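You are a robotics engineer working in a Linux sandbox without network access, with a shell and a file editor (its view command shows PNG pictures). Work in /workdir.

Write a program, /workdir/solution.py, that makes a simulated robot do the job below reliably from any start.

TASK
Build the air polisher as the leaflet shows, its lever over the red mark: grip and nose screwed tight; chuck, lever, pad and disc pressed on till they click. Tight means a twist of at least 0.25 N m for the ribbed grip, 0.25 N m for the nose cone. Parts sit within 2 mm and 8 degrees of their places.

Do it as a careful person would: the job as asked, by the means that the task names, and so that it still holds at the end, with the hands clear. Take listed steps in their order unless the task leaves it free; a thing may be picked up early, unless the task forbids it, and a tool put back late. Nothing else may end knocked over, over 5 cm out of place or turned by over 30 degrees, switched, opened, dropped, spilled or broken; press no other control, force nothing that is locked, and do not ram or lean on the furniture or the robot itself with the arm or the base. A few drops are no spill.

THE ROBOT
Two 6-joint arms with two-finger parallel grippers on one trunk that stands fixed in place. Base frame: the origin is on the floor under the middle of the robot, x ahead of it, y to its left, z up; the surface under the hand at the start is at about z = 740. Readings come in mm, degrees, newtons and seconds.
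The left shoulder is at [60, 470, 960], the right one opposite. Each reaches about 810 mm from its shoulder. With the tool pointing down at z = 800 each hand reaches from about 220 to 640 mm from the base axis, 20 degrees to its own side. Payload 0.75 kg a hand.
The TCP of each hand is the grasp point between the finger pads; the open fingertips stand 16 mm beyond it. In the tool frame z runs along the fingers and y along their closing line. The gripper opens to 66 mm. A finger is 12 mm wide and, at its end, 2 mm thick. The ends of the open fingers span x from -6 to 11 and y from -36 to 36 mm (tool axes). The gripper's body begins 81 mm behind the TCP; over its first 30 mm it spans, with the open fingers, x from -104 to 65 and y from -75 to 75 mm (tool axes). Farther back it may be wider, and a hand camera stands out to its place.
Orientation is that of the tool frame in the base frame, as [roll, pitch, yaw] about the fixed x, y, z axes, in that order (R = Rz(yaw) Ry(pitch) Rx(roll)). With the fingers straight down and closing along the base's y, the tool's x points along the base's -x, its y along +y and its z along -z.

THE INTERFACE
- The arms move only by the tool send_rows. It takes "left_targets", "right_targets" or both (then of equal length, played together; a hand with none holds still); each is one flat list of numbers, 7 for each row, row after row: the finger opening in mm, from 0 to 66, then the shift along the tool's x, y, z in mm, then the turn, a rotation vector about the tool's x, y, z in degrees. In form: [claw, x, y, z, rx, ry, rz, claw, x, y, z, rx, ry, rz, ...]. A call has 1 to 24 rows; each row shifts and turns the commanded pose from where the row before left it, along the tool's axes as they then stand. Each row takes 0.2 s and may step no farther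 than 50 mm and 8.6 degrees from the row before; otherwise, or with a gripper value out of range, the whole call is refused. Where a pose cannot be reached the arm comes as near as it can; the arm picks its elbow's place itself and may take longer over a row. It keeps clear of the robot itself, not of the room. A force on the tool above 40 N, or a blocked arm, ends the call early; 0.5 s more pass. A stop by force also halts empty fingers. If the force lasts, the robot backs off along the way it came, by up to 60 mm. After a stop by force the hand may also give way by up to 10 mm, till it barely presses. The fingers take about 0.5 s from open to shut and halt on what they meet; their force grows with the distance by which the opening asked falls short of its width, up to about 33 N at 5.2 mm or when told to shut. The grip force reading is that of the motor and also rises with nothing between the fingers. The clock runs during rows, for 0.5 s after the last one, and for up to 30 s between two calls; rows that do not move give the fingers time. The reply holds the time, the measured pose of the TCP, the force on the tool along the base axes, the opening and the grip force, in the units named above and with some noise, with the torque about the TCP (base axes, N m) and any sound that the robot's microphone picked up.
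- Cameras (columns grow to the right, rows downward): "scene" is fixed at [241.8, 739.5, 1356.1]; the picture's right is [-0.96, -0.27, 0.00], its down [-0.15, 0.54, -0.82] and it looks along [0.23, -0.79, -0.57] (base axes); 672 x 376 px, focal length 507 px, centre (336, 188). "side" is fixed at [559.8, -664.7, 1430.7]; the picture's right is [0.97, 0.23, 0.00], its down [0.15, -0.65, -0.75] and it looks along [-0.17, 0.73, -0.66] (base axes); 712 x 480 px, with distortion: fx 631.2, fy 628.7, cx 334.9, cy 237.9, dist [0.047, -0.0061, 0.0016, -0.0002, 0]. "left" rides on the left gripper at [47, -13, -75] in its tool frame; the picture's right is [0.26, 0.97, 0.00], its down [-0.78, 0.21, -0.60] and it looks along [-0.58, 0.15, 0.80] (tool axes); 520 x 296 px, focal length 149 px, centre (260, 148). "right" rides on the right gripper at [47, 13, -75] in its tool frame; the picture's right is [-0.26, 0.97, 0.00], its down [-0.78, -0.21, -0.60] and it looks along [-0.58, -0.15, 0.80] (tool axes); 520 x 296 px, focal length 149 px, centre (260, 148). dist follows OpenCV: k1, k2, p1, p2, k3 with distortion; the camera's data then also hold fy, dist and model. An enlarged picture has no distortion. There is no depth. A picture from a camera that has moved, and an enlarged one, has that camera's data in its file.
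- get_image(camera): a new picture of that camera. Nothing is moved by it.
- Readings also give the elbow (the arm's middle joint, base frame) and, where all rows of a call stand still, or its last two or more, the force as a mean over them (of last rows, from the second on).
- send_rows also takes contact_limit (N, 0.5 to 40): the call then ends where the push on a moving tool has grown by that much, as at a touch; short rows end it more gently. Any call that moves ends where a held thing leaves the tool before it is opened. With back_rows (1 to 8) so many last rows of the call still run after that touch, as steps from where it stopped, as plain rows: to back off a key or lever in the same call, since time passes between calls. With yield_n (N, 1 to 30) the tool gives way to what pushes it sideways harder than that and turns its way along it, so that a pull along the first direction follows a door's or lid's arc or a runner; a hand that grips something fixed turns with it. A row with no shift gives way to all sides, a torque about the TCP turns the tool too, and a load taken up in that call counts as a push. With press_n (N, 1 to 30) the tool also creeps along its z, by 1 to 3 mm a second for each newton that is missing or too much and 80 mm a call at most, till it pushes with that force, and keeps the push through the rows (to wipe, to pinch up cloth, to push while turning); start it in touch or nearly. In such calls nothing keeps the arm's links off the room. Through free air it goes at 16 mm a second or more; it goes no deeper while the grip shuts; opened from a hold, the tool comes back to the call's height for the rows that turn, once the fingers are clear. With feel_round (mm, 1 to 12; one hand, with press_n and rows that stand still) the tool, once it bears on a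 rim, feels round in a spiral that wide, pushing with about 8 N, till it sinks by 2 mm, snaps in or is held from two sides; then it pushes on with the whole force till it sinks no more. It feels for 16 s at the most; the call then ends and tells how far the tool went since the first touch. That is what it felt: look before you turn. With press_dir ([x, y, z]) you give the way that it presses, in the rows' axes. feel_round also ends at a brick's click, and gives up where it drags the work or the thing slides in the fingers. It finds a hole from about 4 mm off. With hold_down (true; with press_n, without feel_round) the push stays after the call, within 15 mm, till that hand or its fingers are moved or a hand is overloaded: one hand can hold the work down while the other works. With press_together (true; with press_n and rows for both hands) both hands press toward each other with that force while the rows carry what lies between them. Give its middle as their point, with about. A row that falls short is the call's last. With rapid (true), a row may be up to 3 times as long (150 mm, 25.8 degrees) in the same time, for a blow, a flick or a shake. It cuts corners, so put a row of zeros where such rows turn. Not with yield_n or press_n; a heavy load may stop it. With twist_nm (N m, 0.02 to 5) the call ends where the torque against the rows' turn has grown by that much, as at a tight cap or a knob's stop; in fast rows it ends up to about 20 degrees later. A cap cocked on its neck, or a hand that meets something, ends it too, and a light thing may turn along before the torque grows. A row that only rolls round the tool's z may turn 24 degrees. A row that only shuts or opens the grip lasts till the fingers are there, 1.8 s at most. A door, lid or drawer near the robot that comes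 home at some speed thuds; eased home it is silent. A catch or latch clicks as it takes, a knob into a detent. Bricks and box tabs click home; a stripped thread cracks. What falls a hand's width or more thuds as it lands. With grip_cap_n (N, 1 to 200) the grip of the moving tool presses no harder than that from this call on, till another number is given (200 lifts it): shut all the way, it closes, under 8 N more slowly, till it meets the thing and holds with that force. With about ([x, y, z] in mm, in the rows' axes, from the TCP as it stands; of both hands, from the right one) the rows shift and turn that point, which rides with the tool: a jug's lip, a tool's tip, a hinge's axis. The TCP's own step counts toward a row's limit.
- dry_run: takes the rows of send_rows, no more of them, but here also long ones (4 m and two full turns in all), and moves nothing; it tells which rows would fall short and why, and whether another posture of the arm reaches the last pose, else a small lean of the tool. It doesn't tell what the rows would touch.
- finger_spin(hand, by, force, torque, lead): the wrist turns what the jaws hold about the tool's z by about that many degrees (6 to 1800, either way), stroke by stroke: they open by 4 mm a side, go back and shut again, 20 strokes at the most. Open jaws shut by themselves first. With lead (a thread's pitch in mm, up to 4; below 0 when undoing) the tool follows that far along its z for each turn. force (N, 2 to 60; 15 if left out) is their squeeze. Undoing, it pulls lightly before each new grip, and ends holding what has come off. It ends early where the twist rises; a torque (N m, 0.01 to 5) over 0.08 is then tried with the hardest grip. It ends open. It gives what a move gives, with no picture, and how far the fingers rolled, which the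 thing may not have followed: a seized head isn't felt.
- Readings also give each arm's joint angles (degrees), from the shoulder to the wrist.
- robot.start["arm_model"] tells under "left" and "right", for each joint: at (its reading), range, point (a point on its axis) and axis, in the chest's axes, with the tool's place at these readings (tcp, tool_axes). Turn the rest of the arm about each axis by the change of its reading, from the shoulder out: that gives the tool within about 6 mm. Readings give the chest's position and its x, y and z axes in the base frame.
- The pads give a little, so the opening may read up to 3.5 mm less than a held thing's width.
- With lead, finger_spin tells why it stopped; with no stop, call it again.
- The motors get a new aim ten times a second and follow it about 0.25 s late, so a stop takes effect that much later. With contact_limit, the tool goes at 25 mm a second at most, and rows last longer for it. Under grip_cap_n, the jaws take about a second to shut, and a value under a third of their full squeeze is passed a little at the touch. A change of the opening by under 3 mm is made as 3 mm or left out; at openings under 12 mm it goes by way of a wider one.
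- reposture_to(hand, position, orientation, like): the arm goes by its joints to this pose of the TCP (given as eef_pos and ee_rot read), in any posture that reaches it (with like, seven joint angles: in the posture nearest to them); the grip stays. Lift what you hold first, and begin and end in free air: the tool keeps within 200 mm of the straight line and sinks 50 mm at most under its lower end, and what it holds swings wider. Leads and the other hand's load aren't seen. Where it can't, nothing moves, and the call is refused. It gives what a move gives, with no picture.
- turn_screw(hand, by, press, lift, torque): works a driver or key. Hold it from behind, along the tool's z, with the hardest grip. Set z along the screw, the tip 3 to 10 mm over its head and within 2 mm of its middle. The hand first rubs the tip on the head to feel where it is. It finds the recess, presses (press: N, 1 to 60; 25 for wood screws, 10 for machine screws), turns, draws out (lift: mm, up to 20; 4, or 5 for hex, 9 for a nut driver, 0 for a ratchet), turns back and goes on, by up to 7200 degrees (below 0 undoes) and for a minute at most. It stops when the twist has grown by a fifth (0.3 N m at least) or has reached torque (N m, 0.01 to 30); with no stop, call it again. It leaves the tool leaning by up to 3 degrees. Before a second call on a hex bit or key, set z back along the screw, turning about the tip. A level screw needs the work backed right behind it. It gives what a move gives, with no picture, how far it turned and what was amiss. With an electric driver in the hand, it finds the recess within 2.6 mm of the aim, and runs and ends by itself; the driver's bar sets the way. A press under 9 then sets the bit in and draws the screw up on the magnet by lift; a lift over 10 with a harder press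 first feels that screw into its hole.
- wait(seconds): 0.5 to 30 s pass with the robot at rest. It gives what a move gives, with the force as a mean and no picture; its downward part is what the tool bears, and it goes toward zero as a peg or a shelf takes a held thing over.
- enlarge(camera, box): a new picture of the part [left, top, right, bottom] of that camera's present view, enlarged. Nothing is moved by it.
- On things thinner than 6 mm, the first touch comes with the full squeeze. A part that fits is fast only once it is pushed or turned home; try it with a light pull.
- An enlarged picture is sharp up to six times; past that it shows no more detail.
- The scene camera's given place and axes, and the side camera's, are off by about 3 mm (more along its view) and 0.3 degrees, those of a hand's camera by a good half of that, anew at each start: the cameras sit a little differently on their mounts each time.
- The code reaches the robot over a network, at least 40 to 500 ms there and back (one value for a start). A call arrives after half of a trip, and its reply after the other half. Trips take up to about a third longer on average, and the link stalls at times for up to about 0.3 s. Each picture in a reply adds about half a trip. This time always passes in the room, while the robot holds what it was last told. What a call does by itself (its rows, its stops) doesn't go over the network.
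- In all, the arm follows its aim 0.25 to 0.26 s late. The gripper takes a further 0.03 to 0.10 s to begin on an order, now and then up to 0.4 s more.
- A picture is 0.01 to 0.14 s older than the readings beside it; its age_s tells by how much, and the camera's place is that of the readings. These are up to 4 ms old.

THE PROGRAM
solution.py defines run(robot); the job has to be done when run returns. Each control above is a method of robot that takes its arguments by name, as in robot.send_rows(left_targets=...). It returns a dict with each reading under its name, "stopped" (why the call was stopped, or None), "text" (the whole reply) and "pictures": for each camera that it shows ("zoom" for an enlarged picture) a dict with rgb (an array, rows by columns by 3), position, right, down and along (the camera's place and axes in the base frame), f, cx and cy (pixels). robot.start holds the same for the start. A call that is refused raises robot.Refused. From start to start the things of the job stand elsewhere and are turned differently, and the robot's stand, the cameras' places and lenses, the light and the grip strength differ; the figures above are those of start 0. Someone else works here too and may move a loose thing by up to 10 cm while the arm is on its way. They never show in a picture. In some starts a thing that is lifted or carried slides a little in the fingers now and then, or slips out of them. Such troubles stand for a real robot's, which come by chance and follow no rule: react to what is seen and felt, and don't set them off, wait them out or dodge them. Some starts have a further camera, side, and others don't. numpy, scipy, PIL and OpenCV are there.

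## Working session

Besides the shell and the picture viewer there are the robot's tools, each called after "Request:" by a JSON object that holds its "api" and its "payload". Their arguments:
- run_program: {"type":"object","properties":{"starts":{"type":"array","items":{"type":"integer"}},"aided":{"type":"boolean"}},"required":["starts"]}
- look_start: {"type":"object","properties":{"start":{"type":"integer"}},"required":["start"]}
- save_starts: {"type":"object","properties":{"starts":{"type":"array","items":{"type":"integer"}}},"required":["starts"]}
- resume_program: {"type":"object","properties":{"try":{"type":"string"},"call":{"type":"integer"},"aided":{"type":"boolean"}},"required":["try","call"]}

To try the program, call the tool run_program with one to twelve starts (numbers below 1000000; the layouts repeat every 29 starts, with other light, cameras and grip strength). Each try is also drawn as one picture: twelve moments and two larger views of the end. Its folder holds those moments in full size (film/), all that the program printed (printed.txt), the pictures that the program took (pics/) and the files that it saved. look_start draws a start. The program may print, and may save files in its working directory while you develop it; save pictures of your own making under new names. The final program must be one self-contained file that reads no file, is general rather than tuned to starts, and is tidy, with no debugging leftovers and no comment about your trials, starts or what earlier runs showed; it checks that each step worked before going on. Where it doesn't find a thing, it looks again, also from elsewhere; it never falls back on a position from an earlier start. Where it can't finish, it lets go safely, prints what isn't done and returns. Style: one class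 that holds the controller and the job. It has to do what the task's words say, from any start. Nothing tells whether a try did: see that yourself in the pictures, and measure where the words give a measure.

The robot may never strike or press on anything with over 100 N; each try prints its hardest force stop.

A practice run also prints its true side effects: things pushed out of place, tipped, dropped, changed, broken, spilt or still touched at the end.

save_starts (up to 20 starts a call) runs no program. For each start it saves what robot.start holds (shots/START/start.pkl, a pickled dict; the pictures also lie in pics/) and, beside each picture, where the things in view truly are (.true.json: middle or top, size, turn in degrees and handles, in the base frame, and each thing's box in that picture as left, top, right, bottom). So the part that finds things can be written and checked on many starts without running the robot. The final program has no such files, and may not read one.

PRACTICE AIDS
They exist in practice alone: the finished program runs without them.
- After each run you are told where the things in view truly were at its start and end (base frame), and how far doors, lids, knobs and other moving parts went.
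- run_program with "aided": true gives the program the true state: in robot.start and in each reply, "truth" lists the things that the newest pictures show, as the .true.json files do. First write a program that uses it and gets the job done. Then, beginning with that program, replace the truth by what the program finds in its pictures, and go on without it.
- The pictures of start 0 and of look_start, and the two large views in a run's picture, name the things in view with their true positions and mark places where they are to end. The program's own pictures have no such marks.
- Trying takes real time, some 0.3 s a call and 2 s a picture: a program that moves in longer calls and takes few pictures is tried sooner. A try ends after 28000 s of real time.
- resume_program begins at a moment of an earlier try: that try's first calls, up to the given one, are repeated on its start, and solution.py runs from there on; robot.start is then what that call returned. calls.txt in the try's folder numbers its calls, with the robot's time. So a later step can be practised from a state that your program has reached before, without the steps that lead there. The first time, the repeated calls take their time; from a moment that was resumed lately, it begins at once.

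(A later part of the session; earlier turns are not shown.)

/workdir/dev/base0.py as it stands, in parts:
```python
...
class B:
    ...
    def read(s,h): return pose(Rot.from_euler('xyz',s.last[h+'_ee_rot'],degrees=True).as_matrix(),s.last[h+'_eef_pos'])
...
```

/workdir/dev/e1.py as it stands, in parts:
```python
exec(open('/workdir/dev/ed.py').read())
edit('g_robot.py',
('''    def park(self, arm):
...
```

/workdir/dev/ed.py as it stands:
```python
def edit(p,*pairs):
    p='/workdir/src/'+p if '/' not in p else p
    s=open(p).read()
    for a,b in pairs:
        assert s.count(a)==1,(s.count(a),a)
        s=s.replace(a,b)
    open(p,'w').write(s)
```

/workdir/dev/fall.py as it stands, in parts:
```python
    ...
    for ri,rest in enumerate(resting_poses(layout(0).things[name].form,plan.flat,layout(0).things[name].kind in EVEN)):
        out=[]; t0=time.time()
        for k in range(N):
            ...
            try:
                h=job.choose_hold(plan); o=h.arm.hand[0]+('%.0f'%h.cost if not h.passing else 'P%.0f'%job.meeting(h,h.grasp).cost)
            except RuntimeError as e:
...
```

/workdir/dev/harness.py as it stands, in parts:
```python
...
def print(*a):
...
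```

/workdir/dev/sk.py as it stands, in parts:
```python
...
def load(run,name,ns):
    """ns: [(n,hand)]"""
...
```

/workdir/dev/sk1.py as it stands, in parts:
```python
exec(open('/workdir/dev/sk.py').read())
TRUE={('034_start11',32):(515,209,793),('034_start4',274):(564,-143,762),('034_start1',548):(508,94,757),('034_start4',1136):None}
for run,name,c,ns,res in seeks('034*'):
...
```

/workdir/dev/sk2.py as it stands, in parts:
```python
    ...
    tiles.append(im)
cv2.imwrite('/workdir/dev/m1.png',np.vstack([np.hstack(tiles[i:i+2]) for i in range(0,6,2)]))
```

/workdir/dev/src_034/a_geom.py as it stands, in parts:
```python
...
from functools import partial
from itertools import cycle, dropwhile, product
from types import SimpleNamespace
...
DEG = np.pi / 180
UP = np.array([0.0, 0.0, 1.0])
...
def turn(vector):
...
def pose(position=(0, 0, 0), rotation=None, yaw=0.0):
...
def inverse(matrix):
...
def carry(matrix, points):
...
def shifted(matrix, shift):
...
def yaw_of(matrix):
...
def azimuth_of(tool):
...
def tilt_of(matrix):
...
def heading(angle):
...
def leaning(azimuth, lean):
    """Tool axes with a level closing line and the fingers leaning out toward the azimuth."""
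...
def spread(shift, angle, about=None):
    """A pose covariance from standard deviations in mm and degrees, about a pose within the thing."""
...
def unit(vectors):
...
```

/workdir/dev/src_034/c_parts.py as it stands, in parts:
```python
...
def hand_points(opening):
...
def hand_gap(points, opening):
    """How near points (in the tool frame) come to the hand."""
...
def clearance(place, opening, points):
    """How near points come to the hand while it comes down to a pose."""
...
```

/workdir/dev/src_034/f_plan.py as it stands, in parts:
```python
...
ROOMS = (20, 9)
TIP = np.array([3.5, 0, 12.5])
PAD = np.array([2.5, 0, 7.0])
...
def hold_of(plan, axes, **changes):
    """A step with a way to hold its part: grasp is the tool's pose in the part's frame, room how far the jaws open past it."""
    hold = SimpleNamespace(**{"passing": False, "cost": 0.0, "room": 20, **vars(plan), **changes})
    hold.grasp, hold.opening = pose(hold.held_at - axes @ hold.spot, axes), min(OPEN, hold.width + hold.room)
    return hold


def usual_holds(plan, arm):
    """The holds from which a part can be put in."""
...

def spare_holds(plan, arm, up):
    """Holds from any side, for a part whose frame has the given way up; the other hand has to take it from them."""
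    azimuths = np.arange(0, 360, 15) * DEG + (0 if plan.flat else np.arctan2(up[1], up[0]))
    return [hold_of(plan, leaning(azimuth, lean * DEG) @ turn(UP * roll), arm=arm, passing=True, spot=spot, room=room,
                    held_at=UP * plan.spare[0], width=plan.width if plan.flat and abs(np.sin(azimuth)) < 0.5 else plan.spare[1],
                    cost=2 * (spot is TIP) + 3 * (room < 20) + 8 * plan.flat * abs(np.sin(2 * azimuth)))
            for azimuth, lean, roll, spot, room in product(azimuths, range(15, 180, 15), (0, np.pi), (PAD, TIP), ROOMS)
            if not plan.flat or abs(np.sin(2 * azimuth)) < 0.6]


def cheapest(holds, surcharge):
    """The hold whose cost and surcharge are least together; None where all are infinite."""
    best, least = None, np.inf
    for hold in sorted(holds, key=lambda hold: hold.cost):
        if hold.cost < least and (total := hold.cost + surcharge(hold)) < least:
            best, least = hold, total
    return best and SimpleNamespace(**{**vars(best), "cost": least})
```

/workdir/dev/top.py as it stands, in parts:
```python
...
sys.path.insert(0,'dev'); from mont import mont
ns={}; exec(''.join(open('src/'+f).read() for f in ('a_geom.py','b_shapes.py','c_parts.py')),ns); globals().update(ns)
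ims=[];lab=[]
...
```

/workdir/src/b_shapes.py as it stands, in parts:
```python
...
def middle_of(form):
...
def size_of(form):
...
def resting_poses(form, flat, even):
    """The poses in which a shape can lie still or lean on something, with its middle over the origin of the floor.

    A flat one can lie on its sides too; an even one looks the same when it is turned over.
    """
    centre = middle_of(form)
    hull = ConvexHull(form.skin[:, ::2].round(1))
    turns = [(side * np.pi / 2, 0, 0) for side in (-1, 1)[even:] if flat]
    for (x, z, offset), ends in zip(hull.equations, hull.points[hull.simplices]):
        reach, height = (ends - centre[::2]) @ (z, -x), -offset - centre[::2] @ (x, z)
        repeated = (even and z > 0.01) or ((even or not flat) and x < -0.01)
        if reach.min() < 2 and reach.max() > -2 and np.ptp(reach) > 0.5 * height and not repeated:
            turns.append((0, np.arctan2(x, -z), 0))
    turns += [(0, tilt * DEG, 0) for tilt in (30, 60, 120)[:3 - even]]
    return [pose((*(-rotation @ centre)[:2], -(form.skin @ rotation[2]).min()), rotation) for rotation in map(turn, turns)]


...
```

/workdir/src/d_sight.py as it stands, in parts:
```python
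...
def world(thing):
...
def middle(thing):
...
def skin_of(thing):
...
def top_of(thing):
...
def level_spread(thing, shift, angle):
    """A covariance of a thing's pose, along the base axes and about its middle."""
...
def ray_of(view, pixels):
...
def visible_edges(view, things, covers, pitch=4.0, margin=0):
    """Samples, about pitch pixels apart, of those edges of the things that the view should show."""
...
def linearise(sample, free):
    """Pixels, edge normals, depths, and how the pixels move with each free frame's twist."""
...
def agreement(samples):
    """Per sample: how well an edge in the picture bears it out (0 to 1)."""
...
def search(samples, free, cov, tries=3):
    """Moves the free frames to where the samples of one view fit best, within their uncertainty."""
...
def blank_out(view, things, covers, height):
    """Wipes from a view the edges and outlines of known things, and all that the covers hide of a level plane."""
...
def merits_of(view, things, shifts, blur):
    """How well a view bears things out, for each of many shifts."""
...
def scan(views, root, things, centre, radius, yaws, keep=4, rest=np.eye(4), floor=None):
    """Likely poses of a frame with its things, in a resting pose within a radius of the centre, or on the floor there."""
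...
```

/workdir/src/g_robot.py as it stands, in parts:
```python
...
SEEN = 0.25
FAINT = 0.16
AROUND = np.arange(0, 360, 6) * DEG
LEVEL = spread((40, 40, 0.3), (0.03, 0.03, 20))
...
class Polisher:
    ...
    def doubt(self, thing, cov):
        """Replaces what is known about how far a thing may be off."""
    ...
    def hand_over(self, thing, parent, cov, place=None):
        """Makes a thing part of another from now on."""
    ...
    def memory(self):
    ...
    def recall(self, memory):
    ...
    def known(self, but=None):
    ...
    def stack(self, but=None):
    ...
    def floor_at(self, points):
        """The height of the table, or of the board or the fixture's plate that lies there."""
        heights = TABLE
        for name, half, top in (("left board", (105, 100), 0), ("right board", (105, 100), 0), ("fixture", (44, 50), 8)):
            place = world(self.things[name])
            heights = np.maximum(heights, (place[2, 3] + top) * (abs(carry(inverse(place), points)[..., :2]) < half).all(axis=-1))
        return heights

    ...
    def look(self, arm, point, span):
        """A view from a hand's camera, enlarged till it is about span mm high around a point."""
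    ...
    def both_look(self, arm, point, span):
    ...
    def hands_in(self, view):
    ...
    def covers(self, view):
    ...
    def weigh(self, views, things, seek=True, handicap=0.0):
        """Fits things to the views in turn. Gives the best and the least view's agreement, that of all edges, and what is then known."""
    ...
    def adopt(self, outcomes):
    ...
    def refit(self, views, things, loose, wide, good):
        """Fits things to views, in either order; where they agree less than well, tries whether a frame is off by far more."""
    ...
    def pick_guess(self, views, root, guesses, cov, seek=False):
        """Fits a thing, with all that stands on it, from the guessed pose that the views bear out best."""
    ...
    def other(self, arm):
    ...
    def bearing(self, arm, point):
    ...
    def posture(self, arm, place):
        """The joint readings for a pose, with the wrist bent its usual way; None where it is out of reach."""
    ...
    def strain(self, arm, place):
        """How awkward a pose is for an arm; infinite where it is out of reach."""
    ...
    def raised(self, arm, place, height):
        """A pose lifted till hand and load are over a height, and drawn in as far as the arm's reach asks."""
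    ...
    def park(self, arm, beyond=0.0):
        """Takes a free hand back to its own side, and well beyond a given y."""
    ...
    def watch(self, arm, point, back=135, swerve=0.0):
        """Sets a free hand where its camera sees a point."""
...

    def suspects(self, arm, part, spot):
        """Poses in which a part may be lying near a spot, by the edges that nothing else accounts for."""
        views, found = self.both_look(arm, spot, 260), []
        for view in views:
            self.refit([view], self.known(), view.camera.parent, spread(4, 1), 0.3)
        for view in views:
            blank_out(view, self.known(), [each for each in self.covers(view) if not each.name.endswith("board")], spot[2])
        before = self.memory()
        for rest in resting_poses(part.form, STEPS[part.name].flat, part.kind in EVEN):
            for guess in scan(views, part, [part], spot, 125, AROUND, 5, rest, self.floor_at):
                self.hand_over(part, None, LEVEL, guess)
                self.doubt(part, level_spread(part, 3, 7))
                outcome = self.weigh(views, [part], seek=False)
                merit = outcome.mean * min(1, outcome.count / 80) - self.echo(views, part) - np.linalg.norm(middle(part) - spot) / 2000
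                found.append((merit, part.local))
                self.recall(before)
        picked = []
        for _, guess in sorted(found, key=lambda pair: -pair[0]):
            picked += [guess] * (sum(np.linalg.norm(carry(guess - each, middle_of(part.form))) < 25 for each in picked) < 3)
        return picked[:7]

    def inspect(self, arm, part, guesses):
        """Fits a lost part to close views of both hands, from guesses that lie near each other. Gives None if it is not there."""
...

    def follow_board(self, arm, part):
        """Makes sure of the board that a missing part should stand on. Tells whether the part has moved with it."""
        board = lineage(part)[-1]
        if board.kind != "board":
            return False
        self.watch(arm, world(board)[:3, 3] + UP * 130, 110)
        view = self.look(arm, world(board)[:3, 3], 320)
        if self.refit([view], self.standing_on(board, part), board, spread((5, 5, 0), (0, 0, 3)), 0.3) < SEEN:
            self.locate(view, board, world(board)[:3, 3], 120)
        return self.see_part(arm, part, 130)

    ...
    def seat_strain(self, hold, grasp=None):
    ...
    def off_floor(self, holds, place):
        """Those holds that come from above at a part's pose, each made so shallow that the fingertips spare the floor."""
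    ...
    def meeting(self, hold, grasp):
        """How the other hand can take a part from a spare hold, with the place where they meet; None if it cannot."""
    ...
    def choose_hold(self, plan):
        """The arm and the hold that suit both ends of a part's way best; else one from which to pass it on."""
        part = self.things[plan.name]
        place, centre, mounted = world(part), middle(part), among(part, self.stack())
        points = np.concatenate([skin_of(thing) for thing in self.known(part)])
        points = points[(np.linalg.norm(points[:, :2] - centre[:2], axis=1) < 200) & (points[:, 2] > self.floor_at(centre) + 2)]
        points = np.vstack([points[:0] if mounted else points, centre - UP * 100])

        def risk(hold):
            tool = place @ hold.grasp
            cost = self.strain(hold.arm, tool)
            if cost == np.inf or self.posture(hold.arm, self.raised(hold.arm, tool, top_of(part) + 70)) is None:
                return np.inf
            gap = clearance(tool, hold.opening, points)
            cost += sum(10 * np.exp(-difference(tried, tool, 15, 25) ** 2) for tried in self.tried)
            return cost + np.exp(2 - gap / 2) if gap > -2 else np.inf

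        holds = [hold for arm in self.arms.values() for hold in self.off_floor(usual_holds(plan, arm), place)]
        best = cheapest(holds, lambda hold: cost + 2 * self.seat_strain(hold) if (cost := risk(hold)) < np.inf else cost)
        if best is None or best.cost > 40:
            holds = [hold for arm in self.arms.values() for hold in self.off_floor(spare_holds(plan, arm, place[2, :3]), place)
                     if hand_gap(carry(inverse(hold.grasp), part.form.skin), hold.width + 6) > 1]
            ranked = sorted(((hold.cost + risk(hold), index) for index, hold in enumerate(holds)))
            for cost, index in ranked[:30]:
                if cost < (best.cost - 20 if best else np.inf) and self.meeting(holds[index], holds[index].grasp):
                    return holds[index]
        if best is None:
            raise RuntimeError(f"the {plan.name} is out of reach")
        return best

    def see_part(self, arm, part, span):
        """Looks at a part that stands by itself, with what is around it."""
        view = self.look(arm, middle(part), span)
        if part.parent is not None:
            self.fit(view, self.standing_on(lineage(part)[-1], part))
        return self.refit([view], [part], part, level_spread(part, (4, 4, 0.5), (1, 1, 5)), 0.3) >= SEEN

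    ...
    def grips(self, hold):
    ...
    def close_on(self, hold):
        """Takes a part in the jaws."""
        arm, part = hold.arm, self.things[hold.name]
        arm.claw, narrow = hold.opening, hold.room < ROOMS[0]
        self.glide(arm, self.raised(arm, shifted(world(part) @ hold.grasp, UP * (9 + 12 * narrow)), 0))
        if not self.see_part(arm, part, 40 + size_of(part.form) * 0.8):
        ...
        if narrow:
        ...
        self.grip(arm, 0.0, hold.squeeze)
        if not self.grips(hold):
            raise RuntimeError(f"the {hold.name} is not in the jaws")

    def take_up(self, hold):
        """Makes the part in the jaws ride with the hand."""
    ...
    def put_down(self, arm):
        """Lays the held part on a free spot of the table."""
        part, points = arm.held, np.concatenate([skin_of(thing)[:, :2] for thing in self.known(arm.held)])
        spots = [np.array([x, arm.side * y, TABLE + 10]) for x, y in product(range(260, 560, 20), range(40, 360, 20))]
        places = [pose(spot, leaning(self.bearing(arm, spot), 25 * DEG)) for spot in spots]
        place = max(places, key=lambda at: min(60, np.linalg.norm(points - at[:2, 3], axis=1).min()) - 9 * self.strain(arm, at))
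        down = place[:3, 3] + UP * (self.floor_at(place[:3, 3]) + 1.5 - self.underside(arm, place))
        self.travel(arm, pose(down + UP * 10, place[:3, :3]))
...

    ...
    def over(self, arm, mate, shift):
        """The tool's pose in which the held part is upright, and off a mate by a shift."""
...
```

```bash
cd /workdir && python - <<'E'
exec(open('dev/ed.py').read())
edit('g_robot.py',('''            picked += [guess] * (sum(np.linalg.norm(carry(guess - each, middle_of(part.form))) < 25 for each in picked) < 3)
''','''            if sum(np.linalg.norm(carry(guess - each, middle_of(part.form))) < 25 for each in picked) < 3:
                picked.append(guess)
'''))
E
timeout 560 python dev/sk1.py 'rotor|lever|pin|vane'
```

```text
start1 vane 4 548 13/96  0/90  1/89 39/59 49/29 45/29 45/59 8s
start1 vane 4 701 12/59  6/29 20/88 31/94 31/85 28/90 6s
start11 rotor 32  5/54 28/85 27/102 31/102 45/90 44/102 52/102 15s
start11 vane 1 2817  0/89  0/90  6/95 26/27 152/29 149/59 8s
start11 vane 1 2868  4/89  3/90  3/89 48/29 27/30 95/29 28/30 7s
start3 vane 1 134  1/90  4/87  4/84 76/29 81/29 93/29 111/29 8s
start3 vane 1 194  1/90  1/89  1/95 27/29 27/28 5s
start3 vane 4 346  2/88  1/89 34/28 11/90 34/90 42/90 42/90 8s
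start3 vane 4 425  2/3  6/30 15/59 21/92 29/93 29/87 26/89 8s
start3 rotor 469 16/87  5/96  2/90 44/56 29/98 36/58 41/57 15s
start3 rotor 581  2/86 38/95  5/104 39/93 23/91 11/99 63/58 14s
start4 lever 243  1/92  9/94  3/90 24/89 26/87 87/30 24/59 12s
start4 lever 274 15/84  2/90  3/87 127/117 12/86 126/118 127/116 11s
start4 vane 1 923  1/90  1/89  7/90 26/31 27/35 104/59 6s
start4 vane 1 995 11/57  7/29  4/29 21/88 27/91 37/92 30/90 6s
start4 rotor 1136 [677. 145. 768.]/143 [706. 132. 753.]/101 [694. 129. 753.]/109 [676. 161. 752.]/95 [713. 167. 754.]/104 [658. 188. 768.]/119 [709. 157. 755.]/90 15s
start8 pin 36  4/89  4/90 11/90 43/31 43/29 45/30 46/60 5s
start8 pin 103 10/90 10/89 16/93 84/90 53/29 89/59 79/59 5s
```

```bash
cd /workdir && python - <<'E'
exec(open('dev/ed.py').read())
edit('b_shapes.py',
('''    turns += [(0, tilt * DEG, 0) for tilt in (30, 60, 120)[:3 - even]]
''','''    turns += [(0, tilt, 0) for tilt in np.array([0, 30, 60, 120][:4 - even]) * DEG if all(abs(tilt - each[1]) > 0.1 or each[0] for each in turns)]
'''))
exec(open('/workdir/dev/sk.py').read())
for k in SHAPES:
    if k not in('board','fixture','stand'): print(k,[round(tilt_of(r)/DEG) for r in resting_poses(SHAPES[k],k in('vane','lever'),k in EVEN)])
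job,part=load('034_start4','rotor',[(1136,'L'),(1137,'R')])
G=job.suspects(job.arms['left'],part,np.array([589,174,748.]))
print(world(job.things['left board'])[:3,3], middle(job.things['pin']))
tiles=[]
for ns in ([(1136,'L'),(1137,'R')],[(1142,'L'),(1143,'R')]):
  for g in G[:1]+G[3:4]+G[5:6]:
    job,part=load('034_start4','rotor',ns)
    o=job.inspect(job.arms['left'],part,[g]); print(middle(part),round(tilt_of(world(part))/DEG),o and (o.mean,o.least,o.evidence))
    if g is G[0]:
      for a in job.arms.values():
        v=job.look(a); im=cv2.resize(v.rgb[...,::-1],None,fx=1.5,fy=1.5)
        for s in visible_edges(v,[part],job.covers(v)):
            for p in linearise(s,[])[0]: cv2.circle(im,tuple(int(x) for x in p*1.5),1,(0,255,0),-1)
        tiles.append(im)
cv2.imwrite('/workdir/dev/m1.png',np.vstack([np.hstack(tiles[i:i+2]) for i in range(0,4,2)]))
E
cat dev/reach.out
```

```text
tail [54, 180, 0, 30, 60, 120]
ring [0, 30, 60]
pin [90, 0, 30, 60]
bearing [0, 90, 30, 60]
plate [0, 30, 60]
rotor [90, 102, 0, 30, 60, 120]
cylinder [0, 90, 30, 60]
vane [90, 90, 0, 30, 60]
spacer [0, 90, 30, 60]
grip [0, 90, 90, 30, 60]
nose [180, 0, 30, 60, 120]
lever [90, 90, 84, 100, 0, 30, 60, 120]
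chuck [87, 0, 180, 30, 60, 120]
pad [53, 180, 0, 30, 60, 120]
disc [180, 0, 30, 60, 120]
[539. 191. 756.] [629. 139. 779.]
[680. 144. 773.] 144 (np.float64(0.335831294539718), np.float64(0.3167967601219692), np.float64(24.387725722362475))
[677. 160. 752.] 98 (np.float64(0.28474894168689163), np.float64(0.266296731837279), np.float64(9.386548029882846))
[658. 188. 768.] 120 None
[681. 143. 772.] 145 (np.float64(0.2813036391143173), np.float64(0.27441436819908654), np.float64(58.72605492569147))
[674. 155. 753.] 102 (np.float64(0.28938456182434724), np.float64(0.2890277189403431), np.float64(35.103434682444046))
[658. 188. 768.] 120 None
```

View /workdir/dev/m1.png

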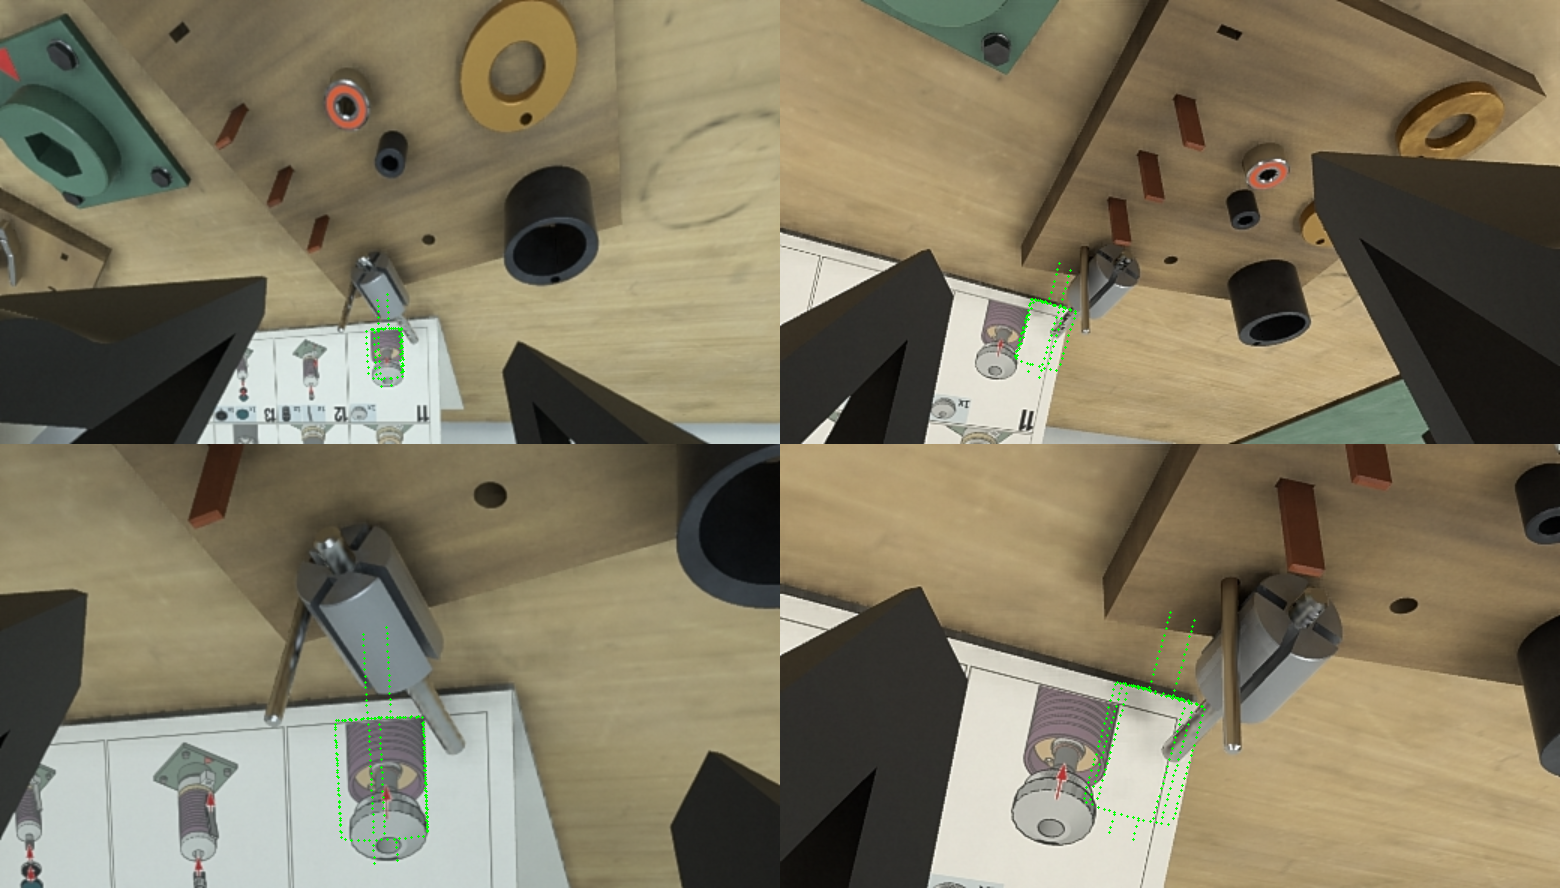

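```bash
cd /workdir && cat dev/reach.out | cut -c1-330; python - <<'E'
import re,glob,collections
D=collections.defaultdict(list)
for f in sorted(glob.glob('runs/03[34]_start*/log.txt')):
    L=open(f).read().split('\n'); G=[]
    for l in L:
        if l.startswith('  SEEK'): G=[]; name=re.match(r'  SEEK (.*) \[',l)[1]
        m=re.match(r'      guess .* #\d+[LR] n=(\d+) ([\d.]+) #\d+[LR] n=(\d+) ([\d.]+) .* at \[(.*)\]',l)
        if m: G.append((int(m[1]),float(m[2]),int(m[3]),float(m[4]),list(map(float,m[5].split()))))
        if l.startswith('  FOUND'):
            c=list(map(float,re.search(r'\[(.*)\]',l)[1].split()))
            g=[(a*b+c_*d)/(a+c_+1) for a,b,c_,d,p in G if max(abs(x-y) for x,y in zip(p,c))<1.1]
            if g and c[0]<690: D[name.split()[0] if 'vane' in name else name].append(round(max(g),2))
for k,v in D.items(): print(k,sorted(v))
E
```

```text
tail [0.46, 0.46, 0.47, 0.47, 0.51]
cylinder [0.35, 0.52, 0.56, 0.57, 0.58, 0.62]
nose [0.4, 0.4, 0.41, 0.45, 0.47, 0.47, 0.47, 0.47, 0.48, 0.49]
pad [0.51, 0.51, 0.51, 0.54, 0.54, 0.55, 0.55, 0.58, 0.6]
lower plate [0.49, 0.52]
vane [0.31, 0.37, 0.37, 0.41, 0.44, 0.44, 0.44, 0.49, 0.54, 0.56, 0.57, 0.58, 0.58, 0.6, 0.6, 0.62, 0.63, 0.73]
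disc [0.51, 0.56, 0.56, 0.63]
grip [0.42, 0.53, 0.54, 0.56, 0.56, 0.57]
ring [0.45, 0.46, 0.49, 0.5]
lower bearing [0.51, 0.53, 0.54, 0.55, 0.56, 0.58]
rotor [0.28, 0.4, 0.53]
lever [0.45]
chuck [0.42, 0.56]
upper plate [0.53, 0.53, 0.59]
pin [0.34, 0.38]
```

```bash
cd /workdir && python - <<'E'
exec(open('dev/ed.py').read())
s=open('src/g_robot.py').read()
a=s.index('    def suspects('); b=s.index('    def follow_board(')
s=s[:a]+'''    def suspects(self, arm, part, spot, lift):
        """Poses in which a part may be lying near a spot, lift mm over the floor, by the edges that nothing else accounts for."""
        views, found, picked = self.both_look(arm, spot, 260), [], []
        for view in views:
            self.refit([view], self.known(), view.camera.parent, spread(4, 1), 0.3)
        for view in views:
            blank_out(view, self.known(), [each for each in self.covers(view) if not each.name.endswith("board")], spot[2])
        before = self.memory()
        for rest in resting_poses(part.form, STEPS[part.name].flat, part.kind in EVEN):
            for guess in scan(views, part, [part], spot, 125, AROUND, 5, shifted(rest, UP * lift), self.floor_at):
                part.local = guess
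                self.doubt(part, level_spread(part, 3, 7))
                outcome = self.weigh(views, [part], seek=False)
                merit = outcome.mean * min(1, outcome.count / 80) - self.echo(views, part)
                found.append((merit - np.linalg.norm(middle(part) - spot) / 2000, part.local))
                self.recall(before)
        for _, guess in sorted(found, key=lambda pair: -pair[0]):
            if sum(np.linalg.norm(carry(guess - each, middle_of(part.form))) < 25 for each in picked) < 3:
                picked.append(guess)
        return picked[:7]

    def inspect(self, arm, part, guesses):
        """Fits a lost part to close views of both hands, from guesses that lie near each other."""
        centres = [carry(guess, middle_of(part.form)) for guess in guesses]
        views = self.both_look(arm, np.mean(centres, axis=0), 45 + size_of(part.form) + np.ptp(centres, axis=0).max())
        for view in views:
            blank_out(view, self.known(), self.hands_in(view), TABLE)
        part.local, before = guesses[0], self.memory()
        outcomes = [self.pick_guess(views, part, guesses, level_spread(part, 4, (9, 9, 7)), seek=True)]
        for order in (views[::-1], views) if outcomes[0].score >= SEEN else ():
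            guess = world(part)
            self.recall(before)
            outcomes.append(self.pick_guess(order, part, [guess], level_spread(part, 7, 14), seek=True))
        outcome = self.adopt(outcomes)
        if outcome.least > FAINT and (STEPS[part.name].keyed or part.kind == "rotor"):
            outcome = self.see_spin(views, part, spread(1.5, (3, 3, 10)))
        echo = max(0, self.echo(views, part) - 0.1)
        outcome.mean, outcome.evidence = outcome.mean - echo, outcome.evidence - echo * outcome.count
        return outcome

    def see_spin(self, views, part, cov):
        """Fits a part from all the turns about its axis that look much alike."""
        angles = (0, np.pi)[:1 + (part.kind == "lever")] if STEPS[part.name].flat else AROUND[::3]
        return self.pick_guess(views, part, [world(part) @ pose(yaw=angle) for angle in angles], cov)

    def seek(self, part):
        """Finds a part that has been moved or has fallen: from several sides, farther out, and last by faint signs.

        A place where it has been seen twice already, without being got hold of, is passed over.
        """
        last, self.sightings = world(part), self.sightings or [middle(part)]
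        latest, first = (place * (1, 1, 0) + UP * (TABLE + 8) for place in (middle(part), self.sightings[0]))
        falls = [shifted(last, -UP * drop) for drop in np.arange(0, skin_of(part)[:, 2].min() - TABLE + 5, 8)][::-1]
        ring = [first + 150 * heading(angle) for angle in AROUND[::10] + self.chance.uniform(0, np.pi)]
        spots = [latest, first, first, *sorted(ring, key=lambda spot: np.linalg.norm(spot - (480, 0, TABLE))), latest, first, first]
        self.hand_over(part, None, LEVEL)
        for index, spot in enumerate(spots):
            arm, swerve = self.arms["left" if spot[1] > 0 else "right"], (index + 1) % 3 - 1
            self.park(self.other(arm))
            self.watch(arm, spot + UP * 100, self.chance.uniform(80, 120), swerve * 30 * DEG)
            self.watch(self.other(arm), spot + UP * 100, self.chance.uniform(200, 240))
            groups = [[guess] for guess in self.suspects(arm, part, spot, lift=7 * (swerve > 0))]
            before, outcomes = self.memory(), []
            for guesses in groups + [falls[k:k + 5] for k in range(0, len(falls) * (index % 9 < 3), 5)]:
                outcome = self.inspect(arm, part, guesses)
                missed = sum(np.linalg.norm(middle(part) - place) < 12 for place in self.sightings[1:])
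                if outcome.mean > SEEN + 0.08 * (index < 9) and outcome.least > FAINT and outcome.count > 60 and missed < 2:
                    outcomes.append(outcome)
                self.recall(before)
            if outcomes:
                self.adopt(outcomes)
                self.sightings.append(middle(part))
                part.lost, part.strayed = False, True
                return self.park(self.other(arm))
        part.local, self.sightings = last, self.sightings[:1]
        raise RuntimeError(f"the {part.name} is not to be seen")

'''+s[b:]
open('src/g_robot.py','w').write(s)
edit('a_geom.py',('import cycle, dropwhile','import dropwhile'))
exec(open('/workdir/dev/sk.py').read())
for lift in (0,7):
    job,part=load('034_start4','rotor',[(1136,'L'),(1137,'R')])
    G=job.suspects(job.arms['left'],part,np.array([589,174,748.]),lift)
    for g in G:
        job,part=load('034_start4','rotor',[(1142,'L'),(1143,'R')])
        o=job.inspect(job.arms['left'],part,[g]); print(lift,carry(g,middle_of(part.form)),round(tilt_of(g)/DEG),'->',middle(part),round(tilt_of(world(part))/DEG),'%.2f %.2f %.0f'%(o.mean,o.least,o.evidence))
for ns in ([(284,'R'),(285,'L')],[(278,'R'),(279,'L')],[(286,'R'),(287,'L')],[(288,'R'),(289,'L')],[(292,'R'),(293,'L')]):
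    job,part=load('034_start4','lever',ns)
    o=job.inspect(job.arms['right'],part,[world(part)]); print(middle(part),round(tilt_of(world(part))/DEG),'%.2f %.2f %.0f'%(o.mean,o.least,o.evidence))
pickle.dump(world(part),open('dev/lever.pkl','wb'))
E
```

```text
0 [677. 145. 768.] 143 -> [681. 143. 771.] 145 0.29 0.29 62
0 [706. 132. 753.] 101 -> [709. 133. 753.] 98 0.20 0.10 19
0 [694. 129. 753.] 109 -> [716. 136. 751.] 96 0.22 0.12 28
0 [676. 161. 752.] 95 -> [673. 156. 754.] 100 0.29 0.28 46
0 [713. 167. 754.] 104 -> [709. 165. 751.] 115 0.18 0.10 12
0 [658. 188. 768.] 120 -> [658. 188. 768.] 120 0.11 0.12 -10
0 [709. 157. 755.] 90 -> [714. 152. 747.] 76 0.26 0.19 46
7 [661. 120. 791.] 116 -> [648. 114. 798.] 109 0.16 0.08 6
7 [711. 155. 793.] 34 -> [712. 165. 794.] 39 0.23 0.07 29
7 [683. 104. 775.] 120 -> [684. 111. 782.] 106 0.01 0.09 -50
7 [700. 127. 763.] 110 -> [701. 145. 770.] 112 0.27 0.27 45
7 [669. 142. 775.] 143 -> [670. 130. 776.] 147 0.30 0.26 59
7 [696. 109. 761.] 82 -> [697. 110. 760.] 79 0.23 0.15 29
7 [701. 128. 760.] 93 -> [712. 134. 754.] 94 0.19 0.10 15
[ 701. -134.  755.] 87 0.15 0.47 0
[ 703. -135.  754.] 91 0.13 0.45 -6
[ 706. -109.  751.] 95 0.10 0.45 -13
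[ 700. -184.  756.] 91 0.27 0.50 26
[ 564. -143.  762.] 91 0.50 0.40 59
```

```bash
cd /workdir && cat dev/reach.out | cut -c1-330; python - <<'E'
exec(open('/workdir/dev/sk.py').read())
job,part=load('034_start4','rotor',[(1142,'L'),(1143,'R')])
V=[job.look(a) for a in job.arms.values()]
def tri(pl,pr):
    (a,u),(b,w)=ray_of(V[0],pl),ray_of(V[1],pr); t=np.linalg.lstsq(np.stack([u,-w],1),b-a,rcond=None)[0]; return (a+t[0]*u+b+t[1]*w)/2
stub=tri(np.array([326,545-444])/1.5,np.array([1313-780,606-444])/1.5); tip=tri(np.array([457,745-444])/1.5,np.array([1172-780,752-444])/1.5)
print(stub,tip,np.linalg.norm(stub-tip)); z=unit(tip-stub); x=unit(np.cross(UP,z)); P=pose(stub+11*z,np.stack([x,np.cross(z,x),z],1))
o=job.inspect(job.arms['left'],part,[P]); print(middle(part),round(tilt_of(world(part))/DEG),'%.2f %.2f %.0f'%(o.mean,o.least,o.evidence)); P=world(part)
job,part=load('034_start4','rotor',[(1136,'L'),(1137,'R')]); spot=np.array([589,174,748.])
V=[job.look(a) for a in job.arms.values()]
for v in V: blank_out(v, job.known(), [each for each in job.covers(v) if not each.name.endswith("board")], spot[2])
part.local=P; print([100*merits_of(v,[part],np.zeros((1,3)),2.) for v in V],[100*agreement(visible_edges(v,[part],job.covers(v))).mean() for v in V])
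E
```

```text
[608. 152. 773.] [706. 166. 771.] 99.31763769155042
[656. 159. 771.] 90 0.40 0.35 94
[array([13.]), array([10.])] [np.float64(29.010443112246115), np.float64(26.748327561671815)]
```

```bash
cd /workdir && python - <<'E'
exec(open('dev/ed.py').read())
edit('g_robot.py',('''        for index, spot in enumerate(spots):
            arm, swerve = self.arms["left" if spot[1] > 0 else "right"], (index + 1) % 3 - 1
''','''        for index, (spot, (swerve, lift)) in enumerate(zip(spots, cycle([(0, 0), (30, BOARD_TOP), (-30, 8)]))):
            arm = self.arms["left" if spot[1] > 0 else "right"]
'''),('lift=7 * (swerve > 0))]','lift * (index % 9 < 3))]'))
edit('a_geom.py',('import dropwhile','import cycle, dropwhile'))
exec(open('/workdir/dev/sk.py').read())
for lift in (16,):
    job,part=load('034_start4','rotor',[(1136,'L'),(1137,'R')])
    G=job.suspects(job.arms['left'],part,np.array([589,174,748.]),lift)
    for g in G:
        job,part=load('034_start4','rotor',[(1142,'L'),(1143,'R')])
        o=job.inspect(job.arms['left'],part,[g]); print(lift,carry(g,middle_of(part.form)),round(tilt_of(g)/DEG),'->',middle(part),round(tilt_of(world(part))/DEG),'%.2f %.2f %.0f'%(o.mean,o.least,o.evidence))
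        if o.mean>.36: pickle.dump(world(part),open('dev/rotor.pkl','wb'))
E
cat dev/reach.out | cut -c1-330; pgrep -fa reach
```

```text
16 [699. 146. 802.] 32 -> [698. 146. 803.] 34 0.20 0.13 23
16 [687. 103. 769.] 86 -> [687. 106. 767.] 78 0.18 0.17 12
16 [689. 105. 770.] 103 -> [682. 111. 781.] 107 0.20 0.15 19
16 [696. 150. 802.] 30 -> [696. 147. 803.] 35 0.23 0.16 34
16 [678. 175. 771.] 90 -> [678. 175. 771.] 90 0.08 0.08 -30
16 [699. 155. 772.] 101 -> [700. 155. 772.] 100 0.17 0.05 9
16 [705. 154. 769.] 99 -> [696. 156. 775.] 101 0.29 0.29 62
8700 timeout 1500 python dev/reach.py 0 1
```

```bash
cd /workdir && python - <<'E'
exec(open('/workdir/dev/sk.py').read())
job,part=load('034_start4','lever',[(292,'R'),(293,'L')]); part.local=pickle.load(open('dev/lever.pkl','rb')); part.lost=False; job.tried=[]
job.seat_of=lambda plan: world(job.things['fixture'])@plan.seat
plan=STEPS['lever']; P=world(part); c=middle(part); print(P[:3,:3]*100, c)
pts=np.concatenate([skin_of(t) for t in job.known(part)]); pts=pts[(np.linalg.norm(pts[:, :2] - c[:2], axis=1) < 200)&(pts[:,2]>job.floor_at(c)+2)]
for tag,hs in (('usual',[h for arm in job.arms.values() for h in job.off_floor(usual_holds(plan,arm),P)]),('spare',[h for arm in job.arms.values() for h in job.off_floor(spare_holds(plan,arm,P[2,:3]),P)])):
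    h2=[h for h in hs if hand_gap(carry(inverse(h.grasp), part.form.skin), h.width + 6) > 1]
    h3=[h for h in h2 if job.strain(h.arm,P@h.grasp)<np.inf]
    print(tag,len(hs),len(h2),len(h3))
    for h in h3:
        if h.room==9: print(h.arm.hand,h.width,h.spot,'lean %.0f az %.0f strain %.1f gap %.1f'%(180-tilt_of(P@h.grasp)/DEG,azimuth_of(P@h.grasp)/DEG,job.strain(h.arm,P@h.grasp),clearance(P@h.grasp,h.opening,pts)), job.posture(h.arm, job.raised(h.arm, P@h.grasp, top_of(part) + 70)) is not None, (m:=job.meeting(h,h.grasp)) and round(m.cost))
E
cat dev/reach.out | cut -c1-330
```

```text
[[ 70.   5.  71.]
 [ 71.   2. -70.]
 [ -5. 100.  -3.]] [ 564. -143.  762.]
usual 0 0 0
spare 268 208 22
right 4 [ 4.  0. 13.] lean 20 az 99 strain 2.9 gap 0.5 True None
right 4 [ 3.  0. 13.] lean 12 az 52 strain 1.2 gap 3.8 True None
right 4 [ 4.  0. 13.] lean 12 az 52 strain 1.7 gap 6.0 True None
right 4 [ 7.  0. 11.] lean 45 az -32 strain 4.3 gap 12.5 True None
right 4 [ 5.  0. 14.] lean 45 az -32 strain 4.3 gap 14.3 True None
right 4 [ 2.  0. 14.] lean 45 az -32 strain 3.1 gap 6.3 True None
```

```bash
cd /workdir && python - <<'E'
exec(open('/workdir/dev/sk.py').read())
job,part=load('034_start4','lever',[(292,'R'),(293,'L')]); part.local=pickle.load(open('dev/lever.pkl','rb')); part.lost=False; job.tried=[]
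job.seat_of=lambda plan: world(job.things['fixture'])@plan.seat
plan=STEPS['lever']; P=world(part); c=middle(part); print(yaw_of(world(job.things['fixture']))/DEG)
hs=[h for arm in job.arms.values() for h in job.off_floor(spare_holds(plan,arm,P[2,:3]),P) if h.room==9 and job.strain(h.arm,P@h.grasp)<5 and hand_gap(carry(inverse(h.grasp), part.form.skin), h.width + 6) > 1]
self=job
for hold in hs:
        grasp=hold.grasp
        giver, taker = hold.arm, self.other(hold.arm)
        hand = carry(grasp, np.unique(np.concatenate([hand_points(hold.width), hand_points(hold.opening)]), axis=0))
        hand = hand[np.linalg.norm(hand[:, :2], axis=1) < 170]
        places = [pose((330, giver.side * y, 1030), yaw=yaw * DEG) for y, yaw in product((-30, 50), range(0, 360, 15))]
        st=np.array([self.strain(giver, place @ grasp) for place in places]).reshape(2,-1)
        takes = [take for take in usual_holds(STEPS[hold.name], taker) if take.room == ROOMS[0] and take.grasp[2, 2] > -0.87]
        print('z',grasp[:3,2]*100,'x',grasp[:3,0]*100,[15*k for k in range(24) if st[:,k].min()<np.inf]); print('   ',[(round(hand_gap(carry(inverse(t.grasp), hand), t.width)),round(clearance(t.grasp,t.opening,hand)),round(min(99,self.seat_strain(t)))) for t in takes])
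E
cat dev/reach.out | cut -c1-330
```

```text
-0.6363447274151547
z [ 25. -93. -26.] x [  7. -25.  97.] [30, 45, 60, 75, 90, 105, 165, 180, 195, 210, 225]
    [(4, 2, 1), (11, 10, 1), (20, 10, 1), (4, 2, 1), (12, 10, 1), (19, 10, 1), (4, 1, 2), (12, 10, 2), (20, 10, 2), (3, 1, 2), (12, 9, 2), (20, 10, 2)]
z [ 26. -97.  -0.] x [  -0.    0. -100.] [45, 60, 165, 180, 195, 210, 225]
    [(4, 3, 1), (12, 11, 1), (21, 18, 1), (5, 2, 1), (13, 12, 1), (20, 20, 1), (4, 1, 2), (13, 11, 2), (22, 20, 2), (4, 2, 2), (12, 10, 2), (21, 19, 2)]
z [ 26. -97.  -0.] x [  0.  -0. 100.] [75, 90, 165, 180, 195, 210, 225]
    [(6, 6, 1), (15, 14, 1), (25, 23, 1), (6, 5, 1), (15, 15, 1), (24, 24, 1), (6, 4, 2), (16, 14, 2), (25, 24, 2), (6, 5, 2), (15, 14, 2), (24, 23, 2)]
z [ 18. -68.  71.] x [ 18. -68. -71.] []
    [(5, 8, 1), (15, 15, 1), (26, 26, 1), (4, 7, 1), (14, 14, 1), (24, 24, 1), (4, 7, 2), (15, 15, 2), (24, 24, 2), (5, 7, 2), (15, 15, 2), (24, 24, 2)]
z [ 18. -68.  71.] x [ 18. -68. -71.] []
    [(7, 9, 1), (17, 17, 1), (29, 29, 1), (7, 8, 1), (16, 16, 1), (26, 26, 1), (7, 9, 2), (17, 17, 2), (27, 27, 2), (7, 9, 2), (17, 17, 2), (27, 27, 2)]
z [ 18. -68.  71.] x [-18.  68.  71.] []
    [(7, 10, 1), (17, 17, 1), (29, 29, 1), (7, 9, 1), (17, 17, 1), (27, 27, 1), (7, 10, 2), (18, 18, 2), (27, 27, 2), (7, 9, 2), (18, 18, 2), (27, 27, 2)]
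```

```bash
cd /workdir && python - <<'E'
exec(open('dev/ed.py').read())
edit('g_robot.py',
('''        """The arm and the hold that suit both ends of a part's way best; else one from which to pass it on."""''',
 '''        """The arm and the hold that suit both ends of a part's way best; else one from which to pass it on, or to move it."""'''),
('''                    return holds[index]
        if best is None:
''','''                    return holds[index]
            best = best or next((holds[index] for cost, index in ranked if cost < np.inf), None)
        if best is None:
'''),
('''        """Lays the held part on a free spot of the table."""''','''        """Lays the held part on a free spot of the table, near the middle and turned anew."""'''),
('''        places = [pose(spot, leaning(self.bearing(arm, spot), 25 * DEG)) for spot in spots]
        place = max(places, key=lambda at: min(60, np.linalg.norm(points - at[:2, 3], axis=1).min()) - 9 * self.strain(arm, at))
''','''        places = [pose(spot, leaning(self.bearing(arm, spot) + self.chance.uniform(-0.8, 0.8), 20 * DEG)) for spot in spots]
        place = max(places, key=lambda at: min(70, np.linalg.norm(points - at[:2, 3], axis=1).min())
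                    - 5 * self.strain(arm, at) - abs(at[1, 3]) / 10)
'''),
('range(260, 560, 20), range(40, 360, 20)','range(240, 560, 20), range(0, 360, 20)'))
edit('/workdir/dev/fall.py',("'P%.0f'%job.meeting(h,h.grasp).cost)","'P%.0f'%m.cost if (m:=job.meeting(h,h.grasp)) else 'MOVE')"),("        out=[]; t0","        if round(tilt_of(rest)/DEG) in (30,60,120) or (tilt_of(rest)<.01 and name in ('rotor','pin','lever','vane 1')): continue\n        out=[]; t0"))
E
cat dev/reach.out | cut -c1-330; timeout 570 python dev/fall.py rotor,pin,lever,vane_1 8
```

```text
rotor 90 l20 lP2 l34 l9 lP2 X(464 464 0 gap -99/-99 at 644,63) lP3 lP3 3s
rotor 102 lP5 lP4 lP6 lP3 lP3 lP5 lP3 lP6 3s
pin 90 X(160 160 3 gap -3/-3 at 584,26) lP3 lP4 lP6 X(160 160 0 gap -99/-99 at 653,55) lP2 lP2 lP2 3s
lever 90 rP10 rP6 rP6 rP8 rP9 rP8 rP9 rP6 2s
lever 90 rP13 X(248 220 31 gap -3/-2 at 550,-80) rP18 rMOVE rP13 rMOVE X(248 220 0 gap -99/-99 at 635,-101) rP11 2s
lever 84 rP6 rP6 X(88 88 18 gap -5/-5 at 513,-84) X(88 88 14 gap -13/-13 at 574,-48) rP4 rP3 X(88 88 0 gap -99/-99 at 657,-95) X(88 88 0 gap -99/-99 at 593,-48) 1s
lever 100 rMOVE rP15 rP10 X(96 96 6 gap -3/-3 at 600,-37) rP10 X(48 48 11 gap -6/-6 at 478,-66) X(96 96 18 gap -13/-13 at 538,-88) X(96 96 0 gap -99/-99 at 576,-55) 1s
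vane 1 90 lP5 lP5 lP7 lP7 lP5 lP6 lP5 lP7 1s
vane 1 90 r24 r9 lP6 lP4 lP6 l14 lP6 l7 1s
```

```bash
cd /workdir && python - <<'E'
exec(open('dev/ed.py').read())
edit('f_plan.py',
('''                    held_at=UP * plan.spare[0], width=plan.width if plan.flat and abs(np.sin(azimuth)) < 0.5 else plan.spare[1],
                    cost=2 * (spot is TIP) + 3 * (room < 20) + 8 * plan.flat * abs(np.sin(2 * azimuth)))
            for azimuth, lean, roll, spot, room in product(azimuths, range(15, 180, 15), (0, np.pi), (PAD, TIP), ROOMS)
            if not plan.flat or abs(np.sin(2 * azimuth)) < 0.6]
''','''                    held_at=np.array(point, float), width=plan.width if plan.flat and abs(np.sin(azimuth)) < 0.5 else plan.spare[1],
                    cost=2 * (spot is TIP) + 3 * (room < 20) + 8 * plan.flat * abs(np.sin(2 * azimuth)) + 30 * (rank > 0))
            for azimuth, lean, roll, spot, room in product(azimuths, range(15, 180, 15), (0, np.pi), (PAD, TIP), ROOMS)
            for rank, point in enumerate([UP * plan.spare[0], *plan.higher]) if not plan.flat or abs(np.sin(2 * azimuth)) < 0.6]
'''))
E
cat dev/reach.out | cut -c1-330; timeout 570 python dev/fall.py pin,lever 8
```

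```text
ik bad 107 0.0023137545585632325 [[-175. -104.    2. -175. -105. -175.]
 [ 175.   70.  178.  175.  126.  175.]]
0 38 grip r25 stroke 90 (1); nose r25 stroke 80 (2)
1 34 grip r30 stroke 100 (1); nose r25 stroke 80 (1)
2 25 grip r30 stroke 100 (1); nose r25 stroke 80 (1)
3 24 grip r25 stroke 90 (1); nose r25 stroke 80 (1)
4 25 grip r30 stroke 100 (1); nose r30 stroke 100 (1)
5 33 grip r30 stroke 100 (1); nose r25 stroke 80 (1)
6 15 grip r30 stroke 100 (1); nose r30 stroke 100 (1); lever r20 z61 (10)
7 29 grip r30 stroke 100 (1); nose r25 stroke 80 (1)
8 18 grip r30 stroke 100 (1); nose r30 stroke 100 (1)
9 20 grip r30 stroke 100 (1); nose r25 stroke 80 (1); lever r25 z61 (8)
10 18 grip r25 stroke 90 (2); nose r25 stroke 80 (2)
11 33 grip r30 stroke 100 (1); nose r25 stroke 80 (1)
12 38 grip r25 stroke 90 (1); nose r25 stroke 80 (1)
13 38 grip r25 stroke 90 (1); nose r25 stroke 80 (2)
14 31 grip r25 stroke 90 (1); nose r25 stroke 80 (1); lever r20 z61 (10)
15 37 grip r25 stroke 90 (1); nose r25 stroke 80 (2)
16 19 grip r25 stroke 90 (1); nose r25 stroke 80 (1)
17 24 grip r25 stroke 90 (1); nose r25 stroke 80 (1)
18 17 grip r25 stroke 90 (1); nose r25 stroke 80 (1)
19 30 grip r25 stroke 90 (1); nose r25 stroke 80 (2)
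pin 90 lP3 X(320 320 4 gap -3/-3 at 610,22) X(216 216 11 gap -3/-4 at 606,74) lP3 lP6 lP3 lP3 lP5 5s
lever 90 X(744 448 13 gap -13/-13 at 576,-46) rP8 rP6 rP10 rP7 rP10 rP6 rP10 3s
lever 90 rP13 rP16 rMOVE rP9 rP11 X(744 448 1 gap -15/-15 at 599,-41) X(744 448 0 gap -99/-99 at 651,-64) rP9 2s
lever 84 rMOVE X(264 264 0 gap -99/-99 at 590,-48) rMOVE rP4 rP4 rP3 rMOVE rP8 2s
lever 100 X(288 288 0 gap -99/-99 at 618,-85) rMOVE rP8 X(240 240 5 gap -13/-13 at 567,-40) rP10 X(288 288 0 gap -99/-99 at 577,-83) rP9 rP10 2s
```

```bash
cd /workdir && python - <<'E'
exec(open('dev/ed.py').read())
s=open('src/f_plan.py').read()
a=s.index('def spare_holds('); b=s.index('def cheapest(')
s=s[:a]+'''def spare_holds(plan, arm, up, skews=(0,)):
    """Holds from any side, for a part whose frame has the given way up; the other hand has to take it from them.

    Jaws that are set askew, by so many degrees, only turn a part into line.
    """
    azimuths = np.arange(0, 360, 15) * DEG + (0 if plan.flat else np.arctan2(up[1], up[0]))
    return [hold_of(plan, leaning(azimuth, lean * DEG) @ turn(UP * (roll + skew) * DEG), arm=arm, passing=True, askew=skew != 0,
                    spot=spot, room=room + abs(skew) / 2, held_at=np.array(point, float),
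                    width=plan.width if plan.flat and abs(np.sin(azimuth)) < 0.5 else plan.spare[1],
                    cost=2 * (spot is TIP) + 3 * (room < 20) + 8 * plan.flat * abs(np.sin(2 * azimuth)) + 30 * (rank > 0) + abs(skew))
            for azimuth, lean, roll, skew, spot, room in product(azimuths, range(15, 180, 15), (0, 180), skews, (PAD, TIP), ROOMS)
            for rank, point in enumerate([UP * plan.spare[0], *plan.higher]) if not plan.flat or abs(np.sin(2 * azimuth)) < 0.6]


'''+s[b:]
open('src/f_plan.py','w').write(s)
edit('f_plan.py',('{"passing": False, "cost"','{"passing": False, "askew": False, "cost"'))
s=open('src/g_robot.py').read()
a=s.index('        holds = [hold for arm in self.arms.values() for hold in self.off_floor(usual_holds'); b=s.index('    def see_part(')
s=s[:a]+'''        def spares(skews):
            holds = [hold for arm in self.arms.values() for hold in self.off_floor(spare_holds(plan, arm, place[2, :3], skews), place)
                     if hand_gap(carry(inverse(hold.grasp), part.form.skin), hold.opening if hold.askew else hold.width + 6) > 1]
            return sorted(((cost, hold) for hold in holds if (cost := hold.cost + risk(hold)) < np.inf), key=lambda pair: pair[0])

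        holds = [hold for arm in self.arms.values() for hold in self.off_floor(usual_holds(plan, arm), place)]
        best = cheapest(holds, lambda hold: cost + 2 * self.seat_strain(hold) if (cost := risk(hold)) < np.inf else cost)
        ranked = spares([0]) if best is None or best.cost > 40 else []
        for cost, hold in ranked[:30]:
            if (best is None or cost < best.cost - 20) and self.meeting(hold, hold.grasp):
                return hold
        best = best or next((hold for _, hold in ranked or spares([-50, -25, 25, 50])), None)
        if best is None:
            raise RuntimeError(f"the {plan.name} is out of reach")
        return best

'''+s[b:]
open('src/g_robot.py','w').write(s)
edit('g_robot.py',('''        if not self.grips(hold):
            raise RuntimeError(f"the {hold.name} is not in the jaws")

    def take_up''','''        if hold.askew or not self.grips(hold):
            raise RuntimeError(f"the {hold.name} is not well in the jaws")

    def take_up'''))
edit('/workdir/dev/fall.py',("if (m:=job.meeting(h,h.grasp)) else 'MOVE')","if not h.askew and (m:=job.meeting(h,h.grasp)) else 'SKEW' if h.askew else 'MOVE')"))
E
timeout 570 python dev/fall.py pin,lever 8
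```

```text
pin 90 lP3 lSKEW X(216 216 11 gap -3/-4 at 606,74) lP3 lP6 lP3 lP3 lP5 6s
lever 90 X(744 448 13 gap -13/-13 at 576,-46) rP8 rP6 rP10 rP7 rP10 rP6 rP10 3s
lever 90 rP13 rP16 rMOVE rP9 rP11 X(744 448 1 gap -15/-15 at 599,-41) X(744 448 0 gap -99/-99 at 651,-64) rP9 3s
lever 84 rMOVE X(264 264 0 gap -99/-99 at 590,-48) rMOVE rP4 rP4 rP3 rMOVE rP8 3s
lever 100 X(288 288 0 gap -99/-99 at 618,-85) rMOVE rP8 X(240 240 5 gap -13/-13 at 567,-40) rP10 X(288 288 0 gap -99/-99 at 577,-83) rP9 rP10 2s
```

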